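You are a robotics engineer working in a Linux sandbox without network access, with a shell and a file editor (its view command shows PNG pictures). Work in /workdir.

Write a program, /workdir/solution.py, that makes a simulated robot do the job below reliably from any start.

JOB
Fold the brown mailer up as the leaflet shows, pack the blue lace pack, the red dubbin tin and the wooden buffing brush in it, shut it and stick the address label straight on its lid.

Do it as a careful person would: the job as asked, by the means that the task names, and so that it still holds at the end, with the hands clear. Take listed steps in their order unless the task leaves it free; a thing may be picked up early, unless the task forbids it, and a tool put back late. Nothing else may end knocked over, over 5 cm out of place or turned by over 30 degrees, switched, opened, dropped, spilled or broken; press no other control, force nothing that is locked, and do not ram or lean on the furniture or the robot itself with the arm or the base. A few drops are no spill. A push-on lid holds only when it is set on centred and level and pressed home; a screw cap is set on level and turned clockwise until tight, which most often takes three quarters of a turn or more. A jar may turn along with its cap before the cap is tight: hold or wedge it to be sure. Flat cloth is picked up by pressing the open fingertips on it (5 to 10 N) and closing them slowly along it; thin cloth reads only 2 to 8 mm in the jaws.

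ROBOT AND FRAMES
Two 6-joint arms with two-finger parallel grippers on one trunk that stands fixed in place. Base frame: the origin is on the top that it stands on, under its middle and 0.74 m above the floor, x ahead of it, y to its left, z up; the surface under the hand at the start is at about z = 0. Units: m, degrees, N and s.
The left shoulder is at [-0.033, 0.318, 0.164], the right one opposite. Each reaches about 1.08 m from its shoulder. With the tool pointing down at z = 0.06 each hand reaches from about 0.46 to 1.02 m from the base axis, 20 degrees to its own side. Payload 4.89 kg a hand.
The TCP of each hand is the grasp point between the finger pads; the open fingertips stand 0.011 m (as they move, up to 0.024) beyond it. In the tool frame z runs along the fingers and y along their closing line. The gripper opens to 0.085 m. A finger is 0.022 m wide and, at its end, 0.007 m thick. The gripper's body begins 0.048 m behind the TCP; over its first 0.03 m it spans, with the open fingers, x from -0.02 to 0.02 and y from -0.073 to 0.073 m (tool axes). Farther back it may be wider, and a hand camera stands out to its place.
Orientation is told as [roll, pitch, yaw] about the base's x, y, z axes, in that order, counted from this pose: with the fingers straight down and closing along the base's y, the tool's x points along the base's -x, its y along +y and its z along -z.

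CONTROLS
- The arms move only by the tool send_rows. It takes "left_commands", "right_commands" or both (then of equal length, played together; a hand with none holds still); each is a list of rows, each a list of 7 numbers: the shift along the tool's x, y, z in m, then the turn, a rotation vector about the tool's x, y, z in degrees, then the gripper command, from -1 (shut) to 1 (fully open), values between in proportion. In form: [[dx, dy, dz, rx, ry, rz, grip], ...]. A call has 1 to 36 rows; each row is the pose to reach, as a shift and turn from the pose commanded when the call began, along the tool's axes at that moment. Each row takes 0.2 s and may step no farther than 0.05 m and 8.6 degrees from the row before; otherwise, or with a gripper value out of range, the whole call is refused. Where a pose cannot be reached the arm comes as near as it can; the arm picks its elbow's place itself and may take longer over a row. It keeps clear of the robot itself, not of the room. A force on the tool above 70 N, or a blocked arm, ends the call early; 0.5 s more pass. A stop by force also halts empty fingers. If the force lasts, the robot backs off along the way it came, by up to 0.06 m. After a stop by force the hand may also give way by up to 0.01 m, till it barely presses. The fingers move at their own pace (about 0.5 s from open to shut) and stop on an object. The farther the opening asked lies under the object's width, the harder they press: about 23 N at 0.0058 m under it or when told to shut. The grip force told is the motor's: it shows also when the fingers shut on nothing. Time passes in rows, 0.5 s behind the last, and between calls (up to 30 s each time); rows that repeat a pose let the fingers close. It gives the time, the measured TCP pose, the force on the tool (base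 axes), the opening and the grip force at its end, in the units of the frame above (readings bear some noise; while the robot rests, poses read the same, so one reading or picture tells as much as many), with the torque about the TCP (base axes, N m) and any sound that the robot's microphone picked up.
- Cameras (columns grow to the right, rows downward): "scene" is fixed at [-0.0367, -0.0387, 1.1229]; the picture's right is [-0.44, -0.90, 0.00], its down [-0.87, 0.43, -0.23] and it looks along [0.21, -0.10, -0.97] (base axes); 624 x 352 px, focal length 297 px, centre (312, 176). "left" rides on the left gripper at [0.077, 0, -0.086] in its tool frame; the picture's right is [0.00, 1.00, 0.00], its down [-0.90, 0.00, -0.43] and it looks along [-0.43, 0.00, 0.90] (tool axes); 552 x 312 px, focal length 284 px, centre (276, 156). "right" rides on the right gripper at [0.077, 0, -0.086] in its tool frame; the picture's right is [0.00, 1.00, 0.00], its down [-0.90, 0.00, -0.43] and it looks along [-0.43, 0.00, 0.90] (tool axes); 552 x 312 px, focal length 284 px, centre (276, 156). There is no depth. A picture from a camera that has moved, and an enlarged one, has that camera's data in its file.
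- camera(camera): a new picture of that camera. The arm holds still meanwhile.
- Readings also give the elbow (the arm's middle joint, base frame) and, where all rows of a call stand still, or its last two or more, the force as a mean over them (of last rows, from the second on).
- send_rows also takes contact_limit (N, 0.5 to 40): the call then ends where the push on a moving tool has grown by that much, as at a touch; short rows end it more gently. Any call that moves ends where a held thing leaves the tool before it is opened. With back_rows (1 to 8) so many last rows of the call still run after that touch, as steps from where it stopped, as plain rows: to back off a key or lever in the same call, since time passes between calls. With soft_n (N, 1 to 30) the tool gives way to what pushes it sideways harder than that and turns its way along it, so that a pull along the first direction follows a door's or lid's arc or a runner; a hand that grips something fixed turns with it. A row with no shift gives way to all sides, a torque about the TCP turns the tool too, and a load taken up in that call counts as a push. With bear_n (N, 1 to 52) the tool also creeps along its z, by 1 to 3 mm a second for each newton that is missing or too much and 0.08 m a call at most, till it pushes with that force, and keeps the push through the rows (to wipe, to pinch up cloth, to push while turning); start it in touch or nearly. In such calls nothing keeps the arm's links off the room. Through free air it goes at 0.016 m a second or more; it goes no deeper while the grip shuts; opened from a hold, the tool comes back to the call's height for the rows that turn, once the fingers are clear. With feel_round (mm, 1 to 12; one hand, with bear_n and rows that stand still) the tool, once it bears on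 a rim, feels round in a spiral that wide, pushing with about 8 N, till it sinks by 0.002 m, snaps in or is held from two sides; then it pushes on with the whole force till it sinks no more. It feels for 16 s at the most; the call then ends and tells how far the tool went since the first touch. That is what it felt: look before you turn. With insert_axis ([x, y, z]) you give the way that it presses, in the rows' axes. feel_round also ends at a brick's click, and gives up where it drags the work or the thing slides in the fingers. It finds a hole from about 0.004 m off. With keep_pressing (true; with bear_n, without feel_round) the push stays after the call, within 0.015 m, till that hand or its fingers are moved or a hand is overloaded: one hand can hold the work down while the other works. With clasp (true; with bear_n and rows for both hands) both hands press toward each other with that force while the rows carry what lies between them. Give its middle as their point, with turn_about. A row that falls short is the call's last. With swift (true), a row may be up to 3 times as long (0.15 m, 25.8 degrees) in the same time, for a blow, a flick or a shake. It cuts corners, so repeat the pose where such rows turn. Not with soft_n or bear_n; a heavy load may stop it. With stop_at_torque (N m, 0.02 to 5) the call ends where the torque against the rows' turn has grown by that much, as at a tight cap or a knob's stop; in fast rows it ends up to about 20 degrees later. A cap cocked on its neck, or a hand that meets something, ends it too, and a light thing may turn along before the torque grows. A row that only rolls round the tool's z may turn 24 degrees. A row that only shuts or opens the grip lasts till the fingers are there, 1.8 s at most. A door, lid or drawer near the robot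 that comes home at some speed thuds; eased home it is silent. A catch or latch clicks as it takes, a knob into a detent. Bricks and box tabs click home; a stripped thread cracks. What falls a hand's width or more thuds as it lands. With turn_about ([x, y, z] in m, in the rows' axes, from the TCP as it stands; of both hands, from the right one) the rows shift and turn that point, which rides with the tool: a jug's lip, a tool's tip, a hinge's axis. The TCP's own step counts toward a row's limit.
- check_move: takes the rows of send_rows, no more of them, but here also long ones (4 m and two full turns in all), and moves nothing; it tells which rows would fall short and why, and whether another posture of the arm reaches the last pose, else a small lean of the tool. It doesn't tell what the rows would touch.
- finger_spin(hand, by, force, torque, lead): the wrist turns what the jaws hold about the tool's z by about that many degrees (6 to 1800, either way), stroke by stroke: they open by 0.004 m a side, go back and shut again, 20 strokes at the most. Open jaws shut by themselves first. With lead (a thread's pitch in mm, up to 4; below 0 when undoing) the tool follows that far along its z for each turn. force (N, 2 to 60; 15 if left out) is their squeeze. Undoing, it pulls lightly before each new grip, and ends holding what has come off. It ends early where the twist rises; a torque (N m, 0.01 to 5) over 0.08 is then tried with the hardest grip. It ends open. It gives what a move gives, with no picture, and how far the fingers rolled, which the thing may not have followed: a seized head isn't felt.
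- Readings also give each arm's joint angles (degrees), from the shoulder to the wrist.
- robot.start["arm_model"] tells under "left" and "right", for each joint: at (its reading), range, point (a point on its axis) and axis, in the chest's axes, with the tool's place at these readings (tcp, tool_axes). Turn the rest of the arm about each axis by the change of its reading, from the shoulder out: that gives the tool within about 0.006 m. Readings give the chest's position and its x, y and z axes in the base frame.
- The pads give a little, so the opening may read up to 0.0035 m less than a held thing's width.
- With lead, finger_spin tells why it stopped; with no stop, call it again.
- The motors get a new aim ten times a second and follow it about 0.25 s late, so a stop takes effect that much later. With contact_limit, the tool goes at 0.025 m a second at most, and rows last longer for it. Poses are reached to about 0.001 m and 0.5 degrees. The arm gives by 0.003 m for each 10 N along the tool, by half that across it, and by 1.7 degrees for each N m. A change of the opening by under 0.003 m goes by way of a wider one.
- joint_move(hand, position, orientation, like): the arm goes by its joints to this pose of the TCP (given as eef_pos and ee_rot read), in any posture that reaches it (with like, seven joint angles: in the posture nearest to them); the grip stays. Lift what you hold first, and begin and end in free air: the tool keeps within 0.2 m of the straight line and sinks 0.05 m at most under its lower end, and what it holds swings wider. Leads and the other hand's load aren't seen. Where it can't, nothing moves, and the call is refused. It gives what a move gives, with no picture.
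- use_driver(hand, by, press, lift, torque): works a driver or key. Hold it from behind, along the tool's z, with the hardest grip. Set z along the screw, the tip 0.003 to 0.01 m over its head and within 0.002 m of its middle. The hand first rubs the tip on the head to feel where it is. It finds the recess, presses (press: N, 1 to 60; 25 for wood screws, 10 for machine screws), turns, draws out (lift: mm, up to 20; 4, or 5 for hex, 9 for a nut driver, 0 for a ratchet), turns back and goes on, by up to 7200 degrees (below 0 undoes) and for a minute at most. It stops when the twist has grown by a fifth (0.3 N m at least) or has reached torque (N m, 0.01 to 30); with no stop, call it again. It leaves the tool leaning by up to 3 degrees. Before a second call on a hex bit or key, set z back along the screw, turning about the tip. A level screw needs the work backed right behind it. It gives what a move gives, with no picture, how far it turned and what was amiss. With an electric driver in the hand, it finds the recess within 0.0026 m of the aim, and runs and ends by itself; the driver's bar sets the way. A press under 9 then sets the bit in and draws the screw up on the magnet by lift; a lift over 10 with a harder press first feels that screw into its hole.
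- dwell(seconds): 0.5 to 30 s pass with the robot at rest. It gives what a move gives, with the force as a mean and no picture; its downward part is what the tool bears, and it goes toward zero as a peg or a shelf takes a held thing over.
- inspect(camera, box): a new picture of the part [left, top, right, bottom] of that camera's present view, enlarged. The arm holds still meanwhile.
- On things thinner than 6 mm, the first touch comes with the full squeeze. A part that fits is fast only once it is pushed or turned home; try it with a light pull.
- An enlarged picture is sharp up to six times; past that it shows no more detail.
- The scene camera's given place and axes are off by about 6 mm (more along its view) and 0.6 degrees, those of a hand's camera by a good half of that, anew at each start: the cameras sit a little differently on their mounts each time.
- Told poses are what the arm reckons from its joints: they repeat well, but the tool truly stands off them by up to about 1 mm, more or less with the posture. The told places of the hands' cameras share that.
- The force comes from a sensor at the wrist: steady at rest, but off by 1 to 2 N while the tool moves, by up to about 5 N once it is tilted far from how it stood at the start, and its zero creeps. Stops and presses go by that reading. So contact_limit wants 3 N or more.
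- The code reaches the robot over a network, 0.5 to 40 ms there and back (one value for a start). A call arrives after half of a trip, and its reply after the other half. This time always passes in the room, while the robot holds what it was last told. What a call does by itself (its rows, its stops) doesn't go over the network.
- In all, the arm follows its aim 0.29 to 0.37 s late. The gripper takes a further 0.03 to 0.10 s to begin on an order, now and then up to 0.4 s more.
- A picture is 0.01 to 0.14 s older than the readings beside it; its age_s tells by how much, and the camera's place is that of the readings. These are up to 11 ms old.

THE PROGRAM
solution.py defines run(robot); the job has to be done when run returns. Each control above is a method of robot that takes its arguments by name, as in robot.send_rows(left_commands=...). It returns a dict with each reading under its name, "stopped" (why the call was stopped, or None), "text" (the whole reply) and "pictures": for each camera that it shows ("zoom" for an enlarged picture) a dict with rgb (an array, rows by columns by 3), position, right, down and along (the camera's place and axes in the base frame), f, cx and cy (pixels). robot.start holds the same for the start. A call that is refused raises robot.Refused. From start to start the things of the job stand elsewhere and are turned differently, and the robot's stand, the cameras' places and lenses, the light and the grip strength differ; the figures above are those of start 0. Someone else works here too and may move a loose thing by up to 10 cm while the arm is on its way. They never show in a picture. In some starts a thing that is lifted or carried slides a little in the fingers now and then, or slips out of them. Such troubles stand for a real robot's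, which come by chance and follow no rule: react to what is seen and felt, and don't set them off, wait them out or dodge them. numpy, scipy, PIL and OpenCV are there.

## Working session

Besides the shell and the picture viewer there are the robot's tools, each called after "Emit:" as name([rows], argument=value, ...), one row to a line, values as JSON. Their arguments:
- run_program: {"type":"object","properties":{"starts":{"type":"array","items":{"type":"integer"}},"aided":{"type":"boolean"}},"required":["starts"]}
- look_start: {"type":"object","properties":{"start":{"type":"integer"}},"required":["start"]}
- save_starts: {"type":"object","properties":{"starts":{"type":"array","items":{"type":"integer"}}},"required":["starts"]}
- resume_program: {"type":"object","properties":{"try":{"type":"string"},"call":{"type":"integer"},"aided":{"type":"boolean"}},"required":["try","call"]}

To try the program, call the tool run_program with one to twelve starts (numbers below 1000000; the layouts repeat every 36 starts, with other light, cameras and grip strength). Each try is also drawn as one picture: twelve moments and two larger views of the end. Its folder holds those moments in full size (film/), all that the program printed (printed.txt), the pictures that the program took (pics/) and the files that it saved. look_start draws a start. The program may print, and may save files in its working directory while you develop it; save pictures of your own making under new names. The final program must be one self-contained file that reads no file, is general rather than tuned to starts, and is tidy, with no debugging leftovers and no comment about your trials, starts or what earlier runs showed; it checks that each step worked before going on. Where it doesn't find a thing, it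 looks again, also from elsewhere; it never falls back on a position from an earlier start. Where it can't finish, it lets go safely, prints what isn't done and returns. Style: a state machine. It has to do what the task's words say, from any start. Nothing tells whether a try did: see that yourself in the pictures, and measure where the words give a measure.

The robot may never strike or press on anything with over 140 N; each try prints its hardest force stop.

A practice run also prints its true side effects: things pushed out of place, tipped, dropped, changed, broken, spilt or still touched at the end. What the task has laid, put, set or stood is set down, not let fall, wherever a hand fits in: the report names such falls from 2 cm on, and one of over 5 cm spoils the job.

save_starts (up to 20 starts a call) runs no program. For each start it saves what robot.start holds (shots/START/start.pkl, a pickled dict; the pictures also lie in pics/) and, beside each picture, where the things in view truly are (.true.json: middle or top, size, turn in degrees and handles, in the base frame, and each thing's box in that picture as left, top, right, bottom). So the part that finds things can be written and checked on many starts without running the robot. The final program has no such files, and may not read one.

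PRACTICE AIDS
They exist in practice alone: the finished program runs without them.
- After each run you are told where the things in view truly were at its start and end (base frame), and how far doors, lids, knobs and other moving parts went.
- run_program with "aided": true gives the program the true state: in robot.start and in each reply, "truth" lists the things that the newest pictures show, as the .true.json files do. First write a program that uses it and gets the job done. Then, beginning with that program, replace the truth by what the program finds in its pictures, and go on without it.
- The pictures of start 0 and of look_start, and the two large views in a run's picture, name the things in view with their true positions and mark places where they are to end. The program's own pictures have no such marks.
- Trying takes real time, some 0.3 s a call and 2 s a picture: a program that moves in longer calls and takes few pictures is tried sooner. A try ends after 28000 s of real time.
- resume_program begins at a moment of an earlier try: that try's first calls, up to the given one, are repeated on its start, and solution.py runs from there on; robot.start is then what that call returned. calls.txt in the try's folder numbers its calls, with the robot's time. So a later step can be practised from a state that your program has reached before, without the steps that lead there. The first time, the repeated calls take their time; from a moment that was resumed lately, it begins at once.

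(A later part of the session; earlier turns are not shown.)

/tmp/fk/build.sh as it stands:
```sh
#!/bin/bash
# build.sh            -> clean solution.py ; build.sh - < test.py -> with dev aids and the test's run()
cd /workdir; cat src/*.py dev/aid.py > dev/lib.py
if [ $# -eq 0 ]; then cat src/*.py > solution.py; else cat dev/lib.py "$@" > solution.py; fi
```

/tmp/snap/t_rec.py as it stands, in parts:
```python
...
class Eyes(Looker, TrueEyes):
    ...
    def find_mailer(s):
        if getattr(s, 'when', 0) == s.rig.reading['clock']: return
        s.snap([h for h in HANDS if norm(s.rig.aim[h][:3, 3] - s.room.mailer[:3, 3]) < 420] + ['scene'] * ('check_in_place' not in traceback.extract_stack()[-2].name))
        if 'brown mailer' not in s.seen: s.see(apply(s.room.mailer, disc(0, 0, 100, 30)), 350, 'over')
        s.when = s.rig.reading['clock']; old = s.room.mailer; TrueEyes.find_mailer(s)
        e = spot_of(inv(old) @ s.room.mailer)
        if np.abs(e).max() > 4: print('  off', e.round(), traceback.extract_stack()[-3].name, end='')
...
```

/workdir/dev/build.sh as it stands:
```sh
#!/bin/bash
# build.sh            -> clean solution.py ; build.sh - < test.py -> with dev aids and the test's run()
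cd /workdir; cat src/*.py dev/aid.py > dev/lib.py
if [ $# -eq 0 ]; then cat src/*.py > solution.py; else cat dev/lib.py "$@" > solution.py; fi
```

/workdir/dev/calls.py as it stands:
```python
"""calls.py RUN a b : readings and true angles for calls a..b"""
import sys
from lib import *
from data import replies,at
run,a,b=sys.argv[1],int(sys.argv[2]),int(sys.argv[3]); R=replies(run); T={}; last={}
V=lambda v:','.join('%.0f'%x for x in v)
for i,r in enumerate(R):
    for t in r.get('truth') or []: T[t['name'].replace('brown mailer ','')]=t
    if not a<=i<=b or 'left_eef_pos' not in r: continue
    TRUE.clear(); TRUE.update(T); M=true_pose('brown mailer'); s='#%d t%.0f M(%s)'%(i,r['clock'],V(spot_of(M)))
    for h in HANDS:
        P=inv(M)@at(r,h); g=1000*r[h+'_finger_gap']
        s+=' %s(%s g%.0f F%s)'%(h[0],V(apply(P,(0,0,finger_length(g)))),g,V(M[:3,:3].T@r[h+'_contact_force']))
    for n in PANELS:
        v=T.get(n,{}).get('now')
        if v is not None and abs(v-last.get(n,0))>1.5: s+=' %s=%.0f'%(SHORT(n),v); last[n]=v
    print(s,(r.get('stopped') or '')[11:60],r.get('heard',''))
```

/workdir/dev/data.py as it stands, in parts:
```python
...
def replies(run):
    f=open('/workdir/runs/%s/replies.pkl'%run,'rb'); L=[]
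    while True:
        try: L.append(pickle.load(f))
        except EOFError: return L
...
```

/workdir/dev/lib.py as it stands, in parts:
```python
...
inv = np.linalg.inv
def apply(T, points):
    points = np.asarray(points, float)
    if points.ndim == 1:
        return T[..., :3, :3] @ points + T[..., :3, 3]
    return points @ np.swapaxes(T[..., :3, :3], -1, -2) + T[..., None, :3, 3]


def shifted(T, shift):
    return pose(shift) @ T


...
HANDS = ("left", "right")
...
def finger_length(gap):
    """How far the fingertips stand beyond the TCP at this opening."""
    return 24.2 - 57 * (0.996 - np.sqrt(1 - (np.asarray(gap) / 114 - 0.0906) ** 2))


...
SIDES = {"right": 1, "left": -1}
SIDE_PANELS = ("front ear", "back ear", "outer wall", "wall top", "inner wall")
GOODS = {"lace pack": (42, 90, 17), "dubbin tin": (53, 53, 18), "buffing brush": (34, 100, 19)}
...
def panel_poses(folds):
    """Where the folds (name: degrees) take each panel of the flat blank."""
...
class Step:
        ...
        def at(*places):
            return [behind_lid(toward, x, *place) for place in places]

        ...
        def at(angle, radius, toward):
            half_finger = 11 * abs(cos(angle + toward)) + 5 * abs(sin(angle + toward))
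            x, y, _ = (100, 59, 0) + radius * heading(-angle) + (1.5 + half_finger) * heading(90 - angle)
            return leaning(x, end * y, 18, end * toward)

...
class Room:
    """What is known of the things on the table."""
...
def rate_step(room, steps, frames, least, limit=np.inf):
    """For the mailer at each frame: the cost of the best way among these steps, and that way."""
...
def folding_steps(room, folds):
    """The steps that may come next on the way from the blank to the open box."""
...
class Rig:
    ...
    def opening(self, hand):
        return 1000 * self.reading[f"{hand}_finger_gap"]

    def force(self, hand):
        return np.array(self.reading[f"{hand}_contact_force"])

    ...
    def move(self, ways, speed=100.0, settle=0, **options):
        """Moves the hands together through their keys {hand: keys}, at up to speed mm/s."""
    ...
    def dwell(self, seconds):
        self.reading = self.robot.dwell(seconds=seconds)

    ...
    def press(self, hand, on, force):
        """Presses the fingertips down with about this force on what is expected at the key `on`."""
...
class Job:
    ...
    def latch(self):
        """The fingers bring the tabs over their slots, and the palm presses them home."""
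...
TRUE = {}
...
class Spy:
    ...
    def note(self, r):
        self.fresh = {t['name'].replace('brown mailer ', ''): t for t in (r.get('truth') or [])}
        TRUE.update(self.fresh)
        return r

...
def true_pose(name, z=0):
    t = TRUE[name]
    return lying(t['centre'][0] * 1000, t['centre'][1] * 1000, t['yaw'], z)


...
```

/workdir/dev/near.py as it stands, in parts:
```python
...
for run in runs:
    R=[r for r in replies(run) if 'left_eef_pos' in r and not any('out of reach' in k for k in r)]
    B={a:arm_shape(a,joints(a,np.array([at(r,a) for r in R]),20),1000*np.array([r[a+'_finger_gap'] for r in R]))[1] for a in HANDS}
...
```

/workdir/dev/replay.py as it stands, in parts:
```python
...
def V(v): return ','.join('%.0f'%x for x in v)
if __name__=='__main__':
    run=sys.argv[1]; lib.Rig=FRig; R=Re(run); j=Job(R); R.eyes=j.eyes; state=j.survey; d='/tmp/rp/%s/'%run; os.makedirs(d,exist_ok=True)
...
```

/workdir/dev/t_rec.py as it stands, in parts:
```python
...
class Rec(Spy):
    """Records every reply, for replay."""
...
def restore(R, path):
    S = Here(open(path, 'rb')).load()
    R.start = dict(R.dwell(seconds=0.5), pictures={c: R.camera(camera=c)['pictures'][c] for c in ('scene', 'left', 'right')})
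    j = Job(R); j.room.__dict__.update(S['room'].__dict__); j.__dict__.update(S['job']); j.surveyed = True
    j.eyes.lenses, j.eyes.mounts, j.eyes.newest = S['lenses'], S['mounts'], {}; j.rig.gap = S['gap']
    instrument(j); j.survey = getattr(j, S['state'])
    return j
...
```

```bash
cd /workdir/dev; cat > tabs.py <<'E'
import sys,glob,os
from lib import *
from data import replies,at
def rows(run):
    T={}
    for i,r in enumerate(replies(run)):
        fresh=set()
        for t in r.get('truth') or []: n=t['name'].replace('brown mailer ',''); T[n]=t; fresh.add(n)
        if 'left_eef_pos' not in r: continue
        for side,s in SIDES.items():
            N=[side+' '+n for n in ('outer wall','wall top','inner wall')]
            if not all(n in T for n in N): continue
            a=[T[n]['now'] for n in N]
            TRUE.clear(); TRUE.update(T); M=true_pose('brown mailer')
            for h in HANDS:
                g=1000*r[h+'_finger_gap']; p=apply(inv(M)@at(r,h),(0,0,finger_length(g)))
                if sum(a)>250 and abs(p[0]*s-100)<8 and p[2]<33 and g<20:
                    tab=apply(panel_poses(dict(zip(N,a)))[N[2]],(s*263,0,1.5))
                    F=M[:3,:3].T@r[h+'_contact_force']
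                    yield i,'%s z%.0f x%.1f g%.1f F%.0f,%.0f top%.0f tab%.1f,%.1f%s %s'%(side[0],p[2],p[0]*s,g,F[0]*s,F[2],a[1],tab[0]*s,tab[2],'' if set(N)<=fresh else '?','CLICK'*('click' in r.get('heard','')))
if __name__=='__main__':
    for run in sys.argv[1:]:
        for i,t in rows(run): print(run[-3:],i,t)
E
python tabs.py 097_start263 098_start263; python - <<'E'
from tabs import *
for run in sorted(glob.glob('/workdir/runs/092_*'))+sorted(glob.glob('/workdir/runs/089_*')):
    L=list(rows(os.path.basename(run))); out=[]
    for (i,a),(k,b) in zip(L,L[1:]):
        if k==i+1 and int(a.split()[1][1:])>20 and int(b.split()[1][1:])<15: print(run[-3:],' '.join(a.split()[2:]),'->',' '.join(b.split()[1:]))
E
```

```text
263 20 l z29 x99.2 g12.8 F-4,-1 top69 tab92.8,5.0 
263 21 l z29 x100.0 g9.2 F-4,0 top69 tab97.0,4.9 
263 22 l z8 x100.2 g9.2 F-2,20 top80 tab97.1,3.7 
263 23 l z7 x101.1 g9.6 F-2,26 top80 tab97.1,3.7 CLICK
263 24 l z8 x100.9 g9.2 F-2,2 top80 tab97.1,3.7 
263 20 l z30 x99.1 g12.4 F-1,-1 top57 tab93.4,6.2 
263 21 l z30 x100.1 g9.2 F0,-1 top60 tab97.1,5.8 
263 22 l z9 x100.3 g9.2 F3,25 top63 tab97.1,5.5 
263 23 l z10 x100.1 g9.2 F-0,2 top63 tab97.1,5.5 
263 26 l z30 x99.6 g14.0 F-1,0 top58 tab91.5,6.2 
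263 27 l z29 x100.3 g9.2 F-1,-0 top60 tab96.9,5.8 
263 28 l z9 x100.1 g9.2 F1,25 top67 tab97.1,5.2 
263 29 l z9 x99.7 g9.2 F-2,0 top67 tab97.0,5.1 
263 32 l z30 x100.3 g14.4 F-2,-1 top58 tab92.2,6.2 
263 33 l z30 x100.4 g9.2 F-1,-0 top60 tab97.1,5.9 
263 34 l z11 x99.8 g9.2 F2,27 top68 tab97.1,5.0 
263 35 l z11 x100.6 g9.2 F1,-0 top68 tab97.1,5.0 
219 x100.1 g9.2 F-1,0 top70 tab97.0,4.8 -> z7 x100.1 g9.2 F-0,21 top86 tab97.0,3.0 CLICK
219 x99.6 g9.2 F-3,-1 top71 tab97.0,4.7 -> z7 x100.1 g9.2 F-4,24 top87 tab97.0,2.9 CLICK
220 x100.0 g10.4 F-3,0 top69 tab95.9,4.9 -> z7 x100.2 g9.6 F-3,26 top85 tab97.0,3.2 CLICK
220 x100.1 g9.2 F-4,-0 top70 tab97.0,4.8 -> z7 x100.1 g9.2 F-0,16 top82 tab97.1,3.4 CLICK
223 x99.9 g10.4 F-2,0 top69 tab95.8,4.9 -> z7 x100.2 g9.6 F-1,20 top86 tab97.1,2.9 CLICK
223 x99.7 g9.6 F-2,-1 top70 tab97.0,4.8 -> z7 x100.0 g9.6 F-4,22 top87 tab97.0,2.9 CLICK
229 x100.2 g9.6 F1,-3 top80 tab97.1,3.7 CLICK -> z11 x99.9 g9.3 F2,-2 top82 tab97.1,3.5
229 x99.9 g9.6 F-1,-1 top72 tab97.1,4.6 -> z14 x99.6 g9.6 F0,-3 top82 tab97.1,3.4 CLICK
234 x99.8 g10.0 F-3,-1 top69 tab95.9,4.9 -> z7 x100.1 g9.2 F-6,26 top88 tab97.0,2.8 CLICK
234 x99.4 g9.2 F0,-2 top71 tab97.0,4.7 -> z8 x99.2 g9.2 F3,22 top89 tab97.0,2.7 CLICK
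235 x100.3 g9.2 F2,-0 top71 tab97.1,4.7 -> z7 x99.8 g9.2 F1,21 top88 tab97.1,2.7 CLICK
235 x100.2 g9.6 F-1,-1 top81 tab97.1,3.6 CLICK -> z7 x100.3 g9.2 F3,20 top87 tab97.0,2.9
237 x100.4 g9.5 F-2,-0 top78 tab97.1,3.9 -> z9 x100.4 g9.1 F-1,0 top87 tab97.1,2.9 CLICK
237 x100.0 g9.1 F-1,-2 top71 tab97.1,4.7 -> z7 x100.9 g9.5 F2,16 top83 tab97.1,3.3 CLICK
238 x100.1 g9.6 F-6,0 top71 tab97.1,4.7 -> z7 x100.2 g9.6 F-2,3 top93 tab97.0,2.2 CLICK
238 x100.0 g9.3 F0,-0 top71 tab97.1,4.7 -> z8 x100.3 g9.3 F4,20 top85 tab97.2,3.0 CLICK
239 x100.5 g9.2 F-1,-0 top70 tab97.0,4.7 -> z7 x99.8 g9.2 F-5,26 top88 tab97.1,2.7 CLICK
239 x100.0 g9.2 F-0,-0 top69 tab97.0,4.9 -> z7 x99.6 g9.2 F5,17 top84 tab97.0,3.3 CLICK
240 x99.6 g9.5 F0,-2 top70 tab97.0,4.8 -> z8 x99.9 g9.2 F3,19 top86 tab97.1,3.0 CLICK
241 x100.0 g9.2 F-5,-0 top70 tab97.0,4.8 -> z7 x99.7 g9.2 F-4,24 top90 tab97.0,2.5 CLICK
241 x99.4 g9.2 F-3,-2 top70 tab97.0,4.8 -> z7 x99.2 g9.2 F1,21 top89 tab97.1,2.6 CLICK
244 x99.5 g9.2 F-1,-1 top70 tab97.0,4.8 -> z7 x99.9 g9.7 F-3,24 top88 tab97.1,2.8 CLICK
244 x99.6 g10.8 F-3,-1 top69 tab95.4,4.9 -> z9 x100.2 g9.7 F-1,-3 top82 tab97.1,3.5 CLICK
216 x99.7 g9.6 F0,0 top70 tab97.0,4.8 -> z7 x100.5 g9.2 F0,2 top89 tab97.0,2.7 CLICK
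216 x101.3 g9.6 F-2,0 top78 tab97.0,3.9 -> z9 x100.5 g9.2 F0,19 top84 tab97.0,3.2 CLICK
218 x99.9 g9.6 F-2,-1 top71 tab97.1,4.7 -> z8 x100.2 g9.6 F-1,2 top86 tab97.0,2.9 CLICK
218 x100.4 g9.2 F-3,-0 top69 tab97.0,4.9 -> z7 x100.4 g9.2 F-4,25 top86 tab97.1,3.0 CLICK
222 x99.7 g9.3 F-5,-1 top70 tab97.0,4.8 -> z7 x100.8 g9.3 F-5,26 top87 tab97.1,2.9 CLICK
222 x99.8 g9.3 F-1,-1 top70 tab97.1,4.8 -> z8 x100.2 g9.3 F1,0 top83 tab97.0,3.3 CLICK
226 x100.4 g9.1 F-1,-1 top71 tab97.0,4.7 -> z11 x100.1 g9.6 F2,-1 top83 tab96.9,3.4 CLICK
227 x99.8 g10.4 F-5,0 top69 tab95.9,4.9 -> z9 x100.4 g9.6 F0,-0 top81 tab97.1,3.5 CLICK
227 x99.5 g9.6 F2,-2 top73 tab97.0,4.5 -> z7 x100.4 g9.6 F2,20 top88 tab97.0,2.8 CLICK
231 x99.7 g9.1 F0,-0 top70 tab97.0,4.8 -> z8 x100.4 g9.1 F1,19 top84 tab97.1,3.3 CLICK
231 x100.7 g9.1 F-1,-0 top71 tab97.1,4.7 -> z7 x100.6 g9.1 F0,2 top84 tab97.0,3.2 CLICK
243 x99.6 g9.6 F1,-0 top80 tab97.0,3.7 CLICK -> z8 x100.3 g9.3 F3,20 top81 tab97.1,3.5
243 x99.2 g9.6 F-2,-2 top70 tab97.0,4.8 -> z9 x98.8 g9.6 F1,18 top82 tab97.1,3.5 CLICK
245 x100.1 g9.2 F0,-1 top70 tab97.1,4.8 -> z11 x100.1 g9.2 F1,-3 top82 tab97.1,3.5 CLICK
245 x100.2 g9.6 F-2,-0 top71 tab97.0,4.7 -> z7 x100.7 g9.6 F-4,28 top88 tab97.0,2.8 CLICK
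246 x100.5 g9.5 F-3,2 top81 tab97.1,3.6 -> z7 x100.3 g9.1 F-1,3 top94 tab97.0,2.0
246 x99.4 g9.1 F-4,-1 top70 tab97.1,4.7 -> z8 x100.6 g9.1 F2,18 top87 tab97.0,2.9 CLICK
247 x99.7 g10.8 F-0,-1 top69 tab94.9,4.9 -> z7 x99.9 g9.2 F2,21 top87 tab97.0,2.9 CLICK
247 x100.4 g9.6 F1,-0 top70 tab97.1,4.7 -> z11 x100.2 g9.2 F1,28 top88 tab97.0,2.7 CLICK
249 x100.5 g9.3 F4,-3 top70 tab97.1,4.7 -> z12 x100.6 g9.3 F2,-3 top85 tab97.0,3.1 CLICK
249 x100.2 g9.6 F-2,-1 top70 tab97.1,4.8 -> z7 x100.6 g9.6 F-4,27 top89 tab97.1,2.6 CLICK
250 x100.5 g9.2 F-1,-2 top70 tab97.1,4.8 -> z12 x99.9 g9.6 F0,-3 top83 tab97.1,3.3 CLICK
250 x99.7 g9.2 F-3,-1 top70 tab97.1,4.7 -> z11 x100.6 g9.6 F1,-4 top86 tab97.0,3.0 CLICK
```

```bash
cd /workdir/dev; cat > t_side.py <<'E'
def run(robot):
    import types
    m = sys.modules[Room.__module__] = types.ModuleType(Room.__module__); m.__dict__.update(globals())
    R = Rec(robot); j = restore(R, '/workdir/dev/rp/185_plan.pkl')
    room = j.room; room.shunned = []; j.eyes.find_mailer()
    j.way = rate_step(room, [s for s in folding_steps(room, room.folds) if s.name == 'side'], room.mailer[None], 0)[1][0]
    j.side()
    rig, hand = j.rig, j.way.hand
    T = rig.aim[hand]
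    rig.press(hand, (shifted(T, -17 * Z), 32), 15)
    rig.dwell(4)
    rig.move({hand: [(T, 32)]}, 40)
    j.latch()
E
./build.sh dev/t_rec.py dev/t_side.py
```

```text
(no output)
```

Emit:
resume_program(try="095_start263", call=185, aided=true)

```text
start 263: the program ran to its end; ended at 429 s after 43 calls; force stops 0; side effects: none; picture: runs/099_start263/film.png
truly, at the start (base frame, m): brown mailer middle [0.183, -0.243, 0.002], turned 114.0 degrees; blue lace pack middle [0.174, 0.279, 0.018], turned -168.0 degrees; brown mailer inside top [0.179, -0.245, 0.003], turned 114.0 degrees; red dubbin tin middle [0.194, 0.192, 0.018], turned -172.0 degrees; wooden buffing brush middle [0.224, 0.106, 0.019], turned -161.0 degrees; address label middle [0.221, -0.58, 0.075], turned 83.0 degrees; brown mailer left inner wall middle [0.273, -0.449, 0.002], turned to 0.0 degrees (shut 90.0, open 0.0); label feeder middle [0.185, -0.576, 0.038], turned 83.0 degrees; brown mailer left wall top middle [0.257, -0.411, 0.002], turned to 0.0 degrees (shut 90.0, open 0.0); brown mailer left front ear middle [0.322, -0.32, 0.002], turned to -0.0 degrees (shut 90.0, open 0.0); brown mailer left outer wall middle [0.24, -0.373, 0.002], turned to -0.0 degrees (shut 90.0, open 0.0)
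truly, at the end (base frame, m): brown mailer middle [0.299, -0.206, 0.002], turned -116.0 degrees; brown mailer inside top [0.303, -0.207, 0.003], turned -116.0 degrees; red dubbin tin middle [0.194, 0.192, 0.018], turned -172.0 degrees; wooden buffing brush middle [0.224, 0.106, 0.019], turned -161.0 degrees; address label middle [0.221, -0.58, 0.075], turned 83.0 degrees; brown mailer left inner wall middle [0.349, -0.101, 0.081], turned to 72.1 degrees (shut 90.0, open 0.0); brown mailer left lid wing middle [0.42, -0.13, 0.134], turned to 0.7 degrees (shut 90.0, open 0.0); brown mailer left wall top middle [0.364, -0.069, 0.065], turned to 38.0 degrees (shut 90.0, open 0.0); brown mailer front wall middle [0.245, -0.18, 0.04], turned to 88.0 degrees (shut 90.0, open 0.0); brown mailer left front ear middle [0.312, -0.1, 0.04], turned to 86.8 degrees (shut 90.0, open 0.0); brown mailer left back ear middle [0.378, -0.128, 0.042], turned to 80.7 degrees (shut 90.0, open 0.0); brown mailer left outer wall middle [0.354, -0.09, 0.032], turned to 51.2 degrees (shut 90.0, open 0.0); brown mailer right front ear middle [0.184, -0.29, 0.038], turned to -15.2 degrees (shut 90.0, open 0.0); brown mailer lid middle [0.369, -0.239, 0.135], turned to -0.1 degrees (shut 90.0, open 0.0); brown mailer back wall middle [0.357, -0.233, 0.04], turned to 82.2 degrees (shut 90.0, open 0.0); brown mailer tuck flap middle [0.38, -0.244, 0.226], turned to 1.0 degrees (shut 90.0, open 0.0)
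truly, parts that move: brown mailer left inner wall turns from 90 (shut) to 0 (open) degrees: 0 at the start, 0 to 120.2 on the way, 72.1 at the end; brown mailer left wall top turns from 90 (shut) to 0 (open) degrees: 0 at the start, 0 to 68.7 on the way, 38 at the end; brown mailer left front ear turns from 90 (shut) to 0 (open) degrees: -0 at the start, -0 to 90 on the way, 86.8 at the end; brown mailer left outer wall turns from 90 (shut) to 0 (open) degrees: -0 at the start, -0 to 90.3 on the way, 51.2 at the end; brown mailer front wall turns from 90 (shut) to 0 (open) degrees: 88 at the start, 88 to 90.3 on the way, 88 at the end; brown mailer right front ear turns from 90 (shut) to 0 (open) degrees: -15.2 at the start, -15.2 to -15.2 on the way, -15.2 at the end; brown mailer lid turns from 90 (shut) to 0 (open) degrees: 0.2 at the start, -0.1 to 0.2 on the way, -0.1 at the end; brown mailer back wall turns from 90 (shut) to 0 (open) degrees: 82.5 at the start, 80.3 to 82.5 on the way, 82.2 at the end
```

```bash
cd /workdir/dev; python calls.py $(ls ../runs | tail -1) 18 70 | cut -c1-200 | sed 's/ r([^)]*)//; s/M([^)]*)//'
```

```text
#18 t387  l(-70,-5,68 g74 F-1,-1,-0) fw=90 bw=80 rfe=-15 rbe=-16 lfe=90 lbe=81 low=89 lwt=38 liw=71  
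#19 t389  l(-90,-5,26 g32 F1,-1,0) lwt=54 liw=103  
#20 t391  l(-91,-6,11 g32 F-1,-5,17) lwt=58  
#21 t396  l(-91,-6,11 g32 F-1,-4,16) lwt=61  
#22 t397  l(-89,-6,26 g32 F1,-0,-0) lwt=55  
#23 t399  l(-99,-4,29 g12 F2,-1,-1) lwt=59 liw=118  
#24 t400  l(-100,-6,29 g9 F0,-1,-0) lwt=60  
#25 t402  l(-100,-4,9 g9 F-2,-5,24) bw=82 lwt=66 liw=114  
#26 t404  l(-100,-5,10 g10 F-1,-2,3)  
#27 t405  l(-100,-5,11 g30 F-0,-2,4) liw=107  
#28 t406  l(-100,-5,25 g30 F1,-0,-1) lwt=59 liw=109  
#29 t410  l(-100,-5,29 g14 F2,-0,-0) liw=118  
#30 t411  l(-100,-5,29 g9 F-0,-0,-1) liw=120  
#31 t413  l(-100,-2,9 g9 F-4,-1,25) lwt=67 liw=113  
#32 t414  l(-100,-3,9 g10 F1,-3,1)  
#33 t415  l(-101,-4,11 g31 F0,-1,3) lwt=63 liw=108  
#34 t416  l(-99,-5,25 g31 F1,-0,-1) lwt=59  
#35 t419  l(-100,-5,29 g14 F2,-0,-1) liw=118  
#36 t420  l(-100,-5,29 g9 F1,-0,-0) liw=120  
#37 t423  l(-101,-2,10 g9 F-4,-1,25) lwt=69 liw=112  
#38 t424  l(-100,-3,9 g9 F-1,-1,0)  
#39 t425  l(-100,-3,11 g30 F0,-1,2) lwt=63 liw=108  
#40 t426  l(-100,-5,25 g30 F1,-0,-1) lwt=59  
#41 t427  l(-101,-7,110 g30 F0,-0,-0) lfe=87 low=51 lwt=38 liw=72  
#42 t428  l(-101,-6,110 g30 F0,-1,-0) fw=88  
#43 t429  l(-101,-7,110 g30 F0,-1,-0)  
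```

```bash
cd /workdir/dev; python - <<'E'
from tabs import *
for run in sorted(glob.glob('/workdir/runs/092_*'))+sorted(glob.glob('/workdir/runs/089_*'))+['097_start263']:
    run=os.path.basename(run); L=list(rows(run)); R=replies(run); B=[]; v=None
    for r in R:
        for t in r.get('truth') or []:
            if t['name'].endswith('back wall'): v=t['now']
        B.append(v)
    if L: i=L[0][0]; print(run[-3:],[B[k] for k in range(i-7,i+5)])
E
grep -n "def leaning" -A4 ../src/c_strokes.py; sed -n '/^def back_wall_steps/,/^def side_steps/p' ../src/c_strokes.py; grep -n "def folding_steps" -A28 ../src/d_plan.py
```

```text
219 [72.4, 87.8, 85.9, 85.9, 85.4, 85.4, 84.0, 84.0, 84.0, 83.9, 83.9, 83.9]
220 [72.7, 86.9, 85.8, 85.8, 85.0, 85.0, 84.0, 84.0, 84.0, 84.0, 83.5, 83.6]
223 [71.9, 88.1, 86.1, 85.9, 85.1, 85.1, 83.9, 83.9, 83.9, 83.9, 83.9, 83.9]
229 [73.6, 87.3, 85.4, 85.3, 84.6, 82.9, 83.7, 83.8, 83.8, 83.7, 83.7, 83.7]
234 [74.0, 87.3, 86.2, 86.0, 85.4, 85.4, 84.0, 84.1, 84.1, 84.1, 84.1, 84.1]
235 [74.4, 88.7, 87.7, 87.7, 86.7, 86.7, 86.0, 86.0, 86.0, 86.0, 85.8, 85.8]
237 [71.9, 86.7, 85.7, 85.7, 85.3, 85.3, 85.2, 85.0, 85.0, 85.0, 85.0, 85.0]
238 [75.8, 89.6, 88.5, 88.5, 87.9, 87.9, 86.1, 85.9, 85.8, 85.8, 85.8, 85.8]
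239 [72.8, 88.7, 87.5, 87.5, 86.6, 86.6, 85.0, 85.0, 85.0, 85.0, 85.0, 85.0]
240 [74.2, 89.4, 88.2, 88.2, 87.3, 87.3, 85.6, 85.6, 85.6, 85.6, 85.6, 85.6]
241 [72.9, 88.1, 86.7, 86.7, 86.1, 86.1, 85.7, 85.7, 85.7, 85.5, 85.5, 85.5]
244 [74.5, 88.8, 87.6, 87.6, 86.8, 86.8, 85.9, 85.9, 85.9, 85.7, 85.7, 85.7]
216 [72.5, 86.6, 85.8, 85.8, 85.4, 85.4, 84.1, 84.0, 84.0, 84.0, 83.8, 83.9]
218 [72.5, 87.6, 86.1, 86.1, 85.8, 85.8, 85.2, 85.2, 85.0, 85.0, 85.0, 85.0]
222 [73.6, 87.4, 86.4, 86.4, 85.7, 85.7, 83.9, 84.0, 83.7, 83.8, 83.8, 83.9]
226 [74.7, 87.7, 86.6, 86.6, 86.0, 86.0, 85.2, 85.2, 85.2, 85.2, 85.0, 85.0]
227 [73.7, 86.9, 86.0, 86.0, 85.4, 83.5, 83.9, 84.0, 84.0, 84.0, 84.0, 84.0]
231 [71.5, 87.9, 86.0, 86.0, 85.5, 85.5, 84.6, 84.5, 84.5, 84.4, 84.4, 84.4]
243 [72.9, 86.1, 85.3, 85.2, 84.8, 84.8, 83.7, 83.7, 83.6, 83.6, 83.6, 83.6]
245 [73.0, 88.1, 86.1, 85.8, 85.2, 85.2, 83.9, 84.0, 83.9, 83.9, 83.9, 83.9]
246 [74.5, 90.0, 88.4, 88.4, 87.8, 87.8, 86.2, 85.9, 85.9, 85.9, 85.9, 85.9]
247 [74.1, 88.6, 86.9, 86.9, 86.0, 84.2, 85.2, 85.2, 85.1, 85.1, 85.1, 85.1]
249 [73.9, 88.8, 87.6, 87.6, 86.8, 86.8, 85.7, 85.7, 85.7, 85.7, 85.7, 85.7]
250 [73.3, 86.9, 86.0, 86.0, 85.7, 85.7, 84.1, 84.1, 84.0, 84.1, 84.1, 84.1]
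263 [73.7, 88.0, 86.6, 86.6, 86.0, 82.3, 83.0, 82.9, 82.9, 83.1, 83.2, 83.2]
248:def leaning(x, y, z, toward=0):
249-    return key((x, y, z), toward - 90, 48, toward)
250-
251-
252-def side_holds(s):
def back_wall_steps(folds, raised):
    """With a side flap held down, the back wall is swung from where it is `raised` to well past upright."""
    work, low = [], max(raised - 18, 6)
    for toward, x, radius in LID_EDGE:
        def at(*places):
            return [behind_lid(toward, x, *place) for place in places]

        work += Stroke(
            come=at((low, 300), (low, radius)),
            fold=at(*[(a, min(radius, 232)) for a in (24, 42, 60, 78, 95) if a > low + 6],
                    (112, 225), (124, 195), (132, 140), (136, 66), (146, 64), (154, 62)),
            leave=at((134, 68), (128, 140), (120, 200), (108, 235), (90, 245), (74, 250), (72, 295)),
        ).either_way()
    changes = {moment: {"back wall": a} for moment, a in ((("fold", -6), 110), (("fold", -1), 140), (END, 81))}
    return [Step("back wall", folds, [way.on_side(s) for way in work for s in (1, -1)], changes, hold=(flap_holds(), None))]


def leaning(x, y, z, toward=0):
    return key((x, y, z), toward - 90, 48, toward)


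def side_holds(s):
    return [(-40 * s, 0), (-65 * s, 0), (-45 * s, -20 * s)]


def ear_steps(folds, side):
    """One hand holds the front wall upright. The other sweeps both ears of a side round with a
    leaning finger, which sets out from behind wherever they may have been bent back to."""
    def ear(end):
        def at(angle, radius, toward):
            half_finger = 11 * abs(cos(angle + toward)) + 5 * abs(sin(angle + toward))
            x, y, _ = (100, 59, 0) + radius * heading(-angle) + (1.5 + half_finger) * heading(90 - angle)
            return leaning(x, end * y, 18, end * toward)

        return [leaning(x, end * y, z, end * 10) for x, y, z in ((185, 125, 35), (104, 128, 18))] + [
            at(-45, 42, 15), at(0, 46, 15), at(20, 43, 12), at(45, 36, 5), at(70, 34, 0), at(95, 34, -5),
            at(120, 34, -15), at(145, 36, -25), at(165, 38, -30), *3 * [at(180, 38, -30)],
            at(140, 36, -22), at(100, 34, -8), at(60, 36, 0), leaning(185, 0, 40)]

    s = SIDES[side]
    stroke = Stroke(come=[leaning(200, -120, 55, -10)], sweep=ear(-1) + ear(1), leave=[leaning(215, 0, 70)])
    return [Step("ears", folds, [stroke.on_side(s)], {END: {f"{side} {name}": 90 for name in SIDE_PANELS[:2]}},
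                 hold=(front_pinches(side_holds(s)), None))]


def side_steps(folds, side, raised):
250:def folding_steps(room, folds):
251-    """The steps that may come next on the way from the blank to the open box."""
252-    if "front wall" not in folds:
253-        return front_wall_steps(folds)
254-    if "back wall" not in folds:
255-        return lid_lifting_steps(folds)
256-    if folds["back wall"] < 60:
257-        return back_wall_steps(folds, (room.angles if "back wall" in room.folds else folds)["back wall"])
258-    return [step for side in SIDES if f"{side} inner wall" not in folds
259-            for step in (side_steps(folds, side, room.angles.get(f"{side} outer wall", 0))
260-                         if f"{side} front ear" in folds else ear_steps(folds, side))]
261-
262-
263-def packing_steps(room, folds):
264-    """The step that packs the first of the remaining goods that a hand can get at."""
265-    steps = []
266-    for name in (name for name in GOODS if name not in folds):
267-        picks = [stroke.changed(room.frames[name]) for stroke in goods_picks(name)]
268-        fetches = [min(((pick, hand, rate_fetch(room, hand, pick, ("board", name, *folds))) for pick in picks),
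269-                       key=lambda fetch: fetch[2]) for hand in HANDS]
270-        steps = [Step("pack", folds, [goods_placing(name).after(*fetch) for fetch in fetches], {END: {name: True}})]
271-        if any(np.isfinite(cost) for _, _, cost in fetches):
272-            break
273-    return steps
274-
275-
276-def label_steps(room, folds):
277-    """The label may be taken by either free corner, and read from the front or else from the back."""
278-    steps = []
```

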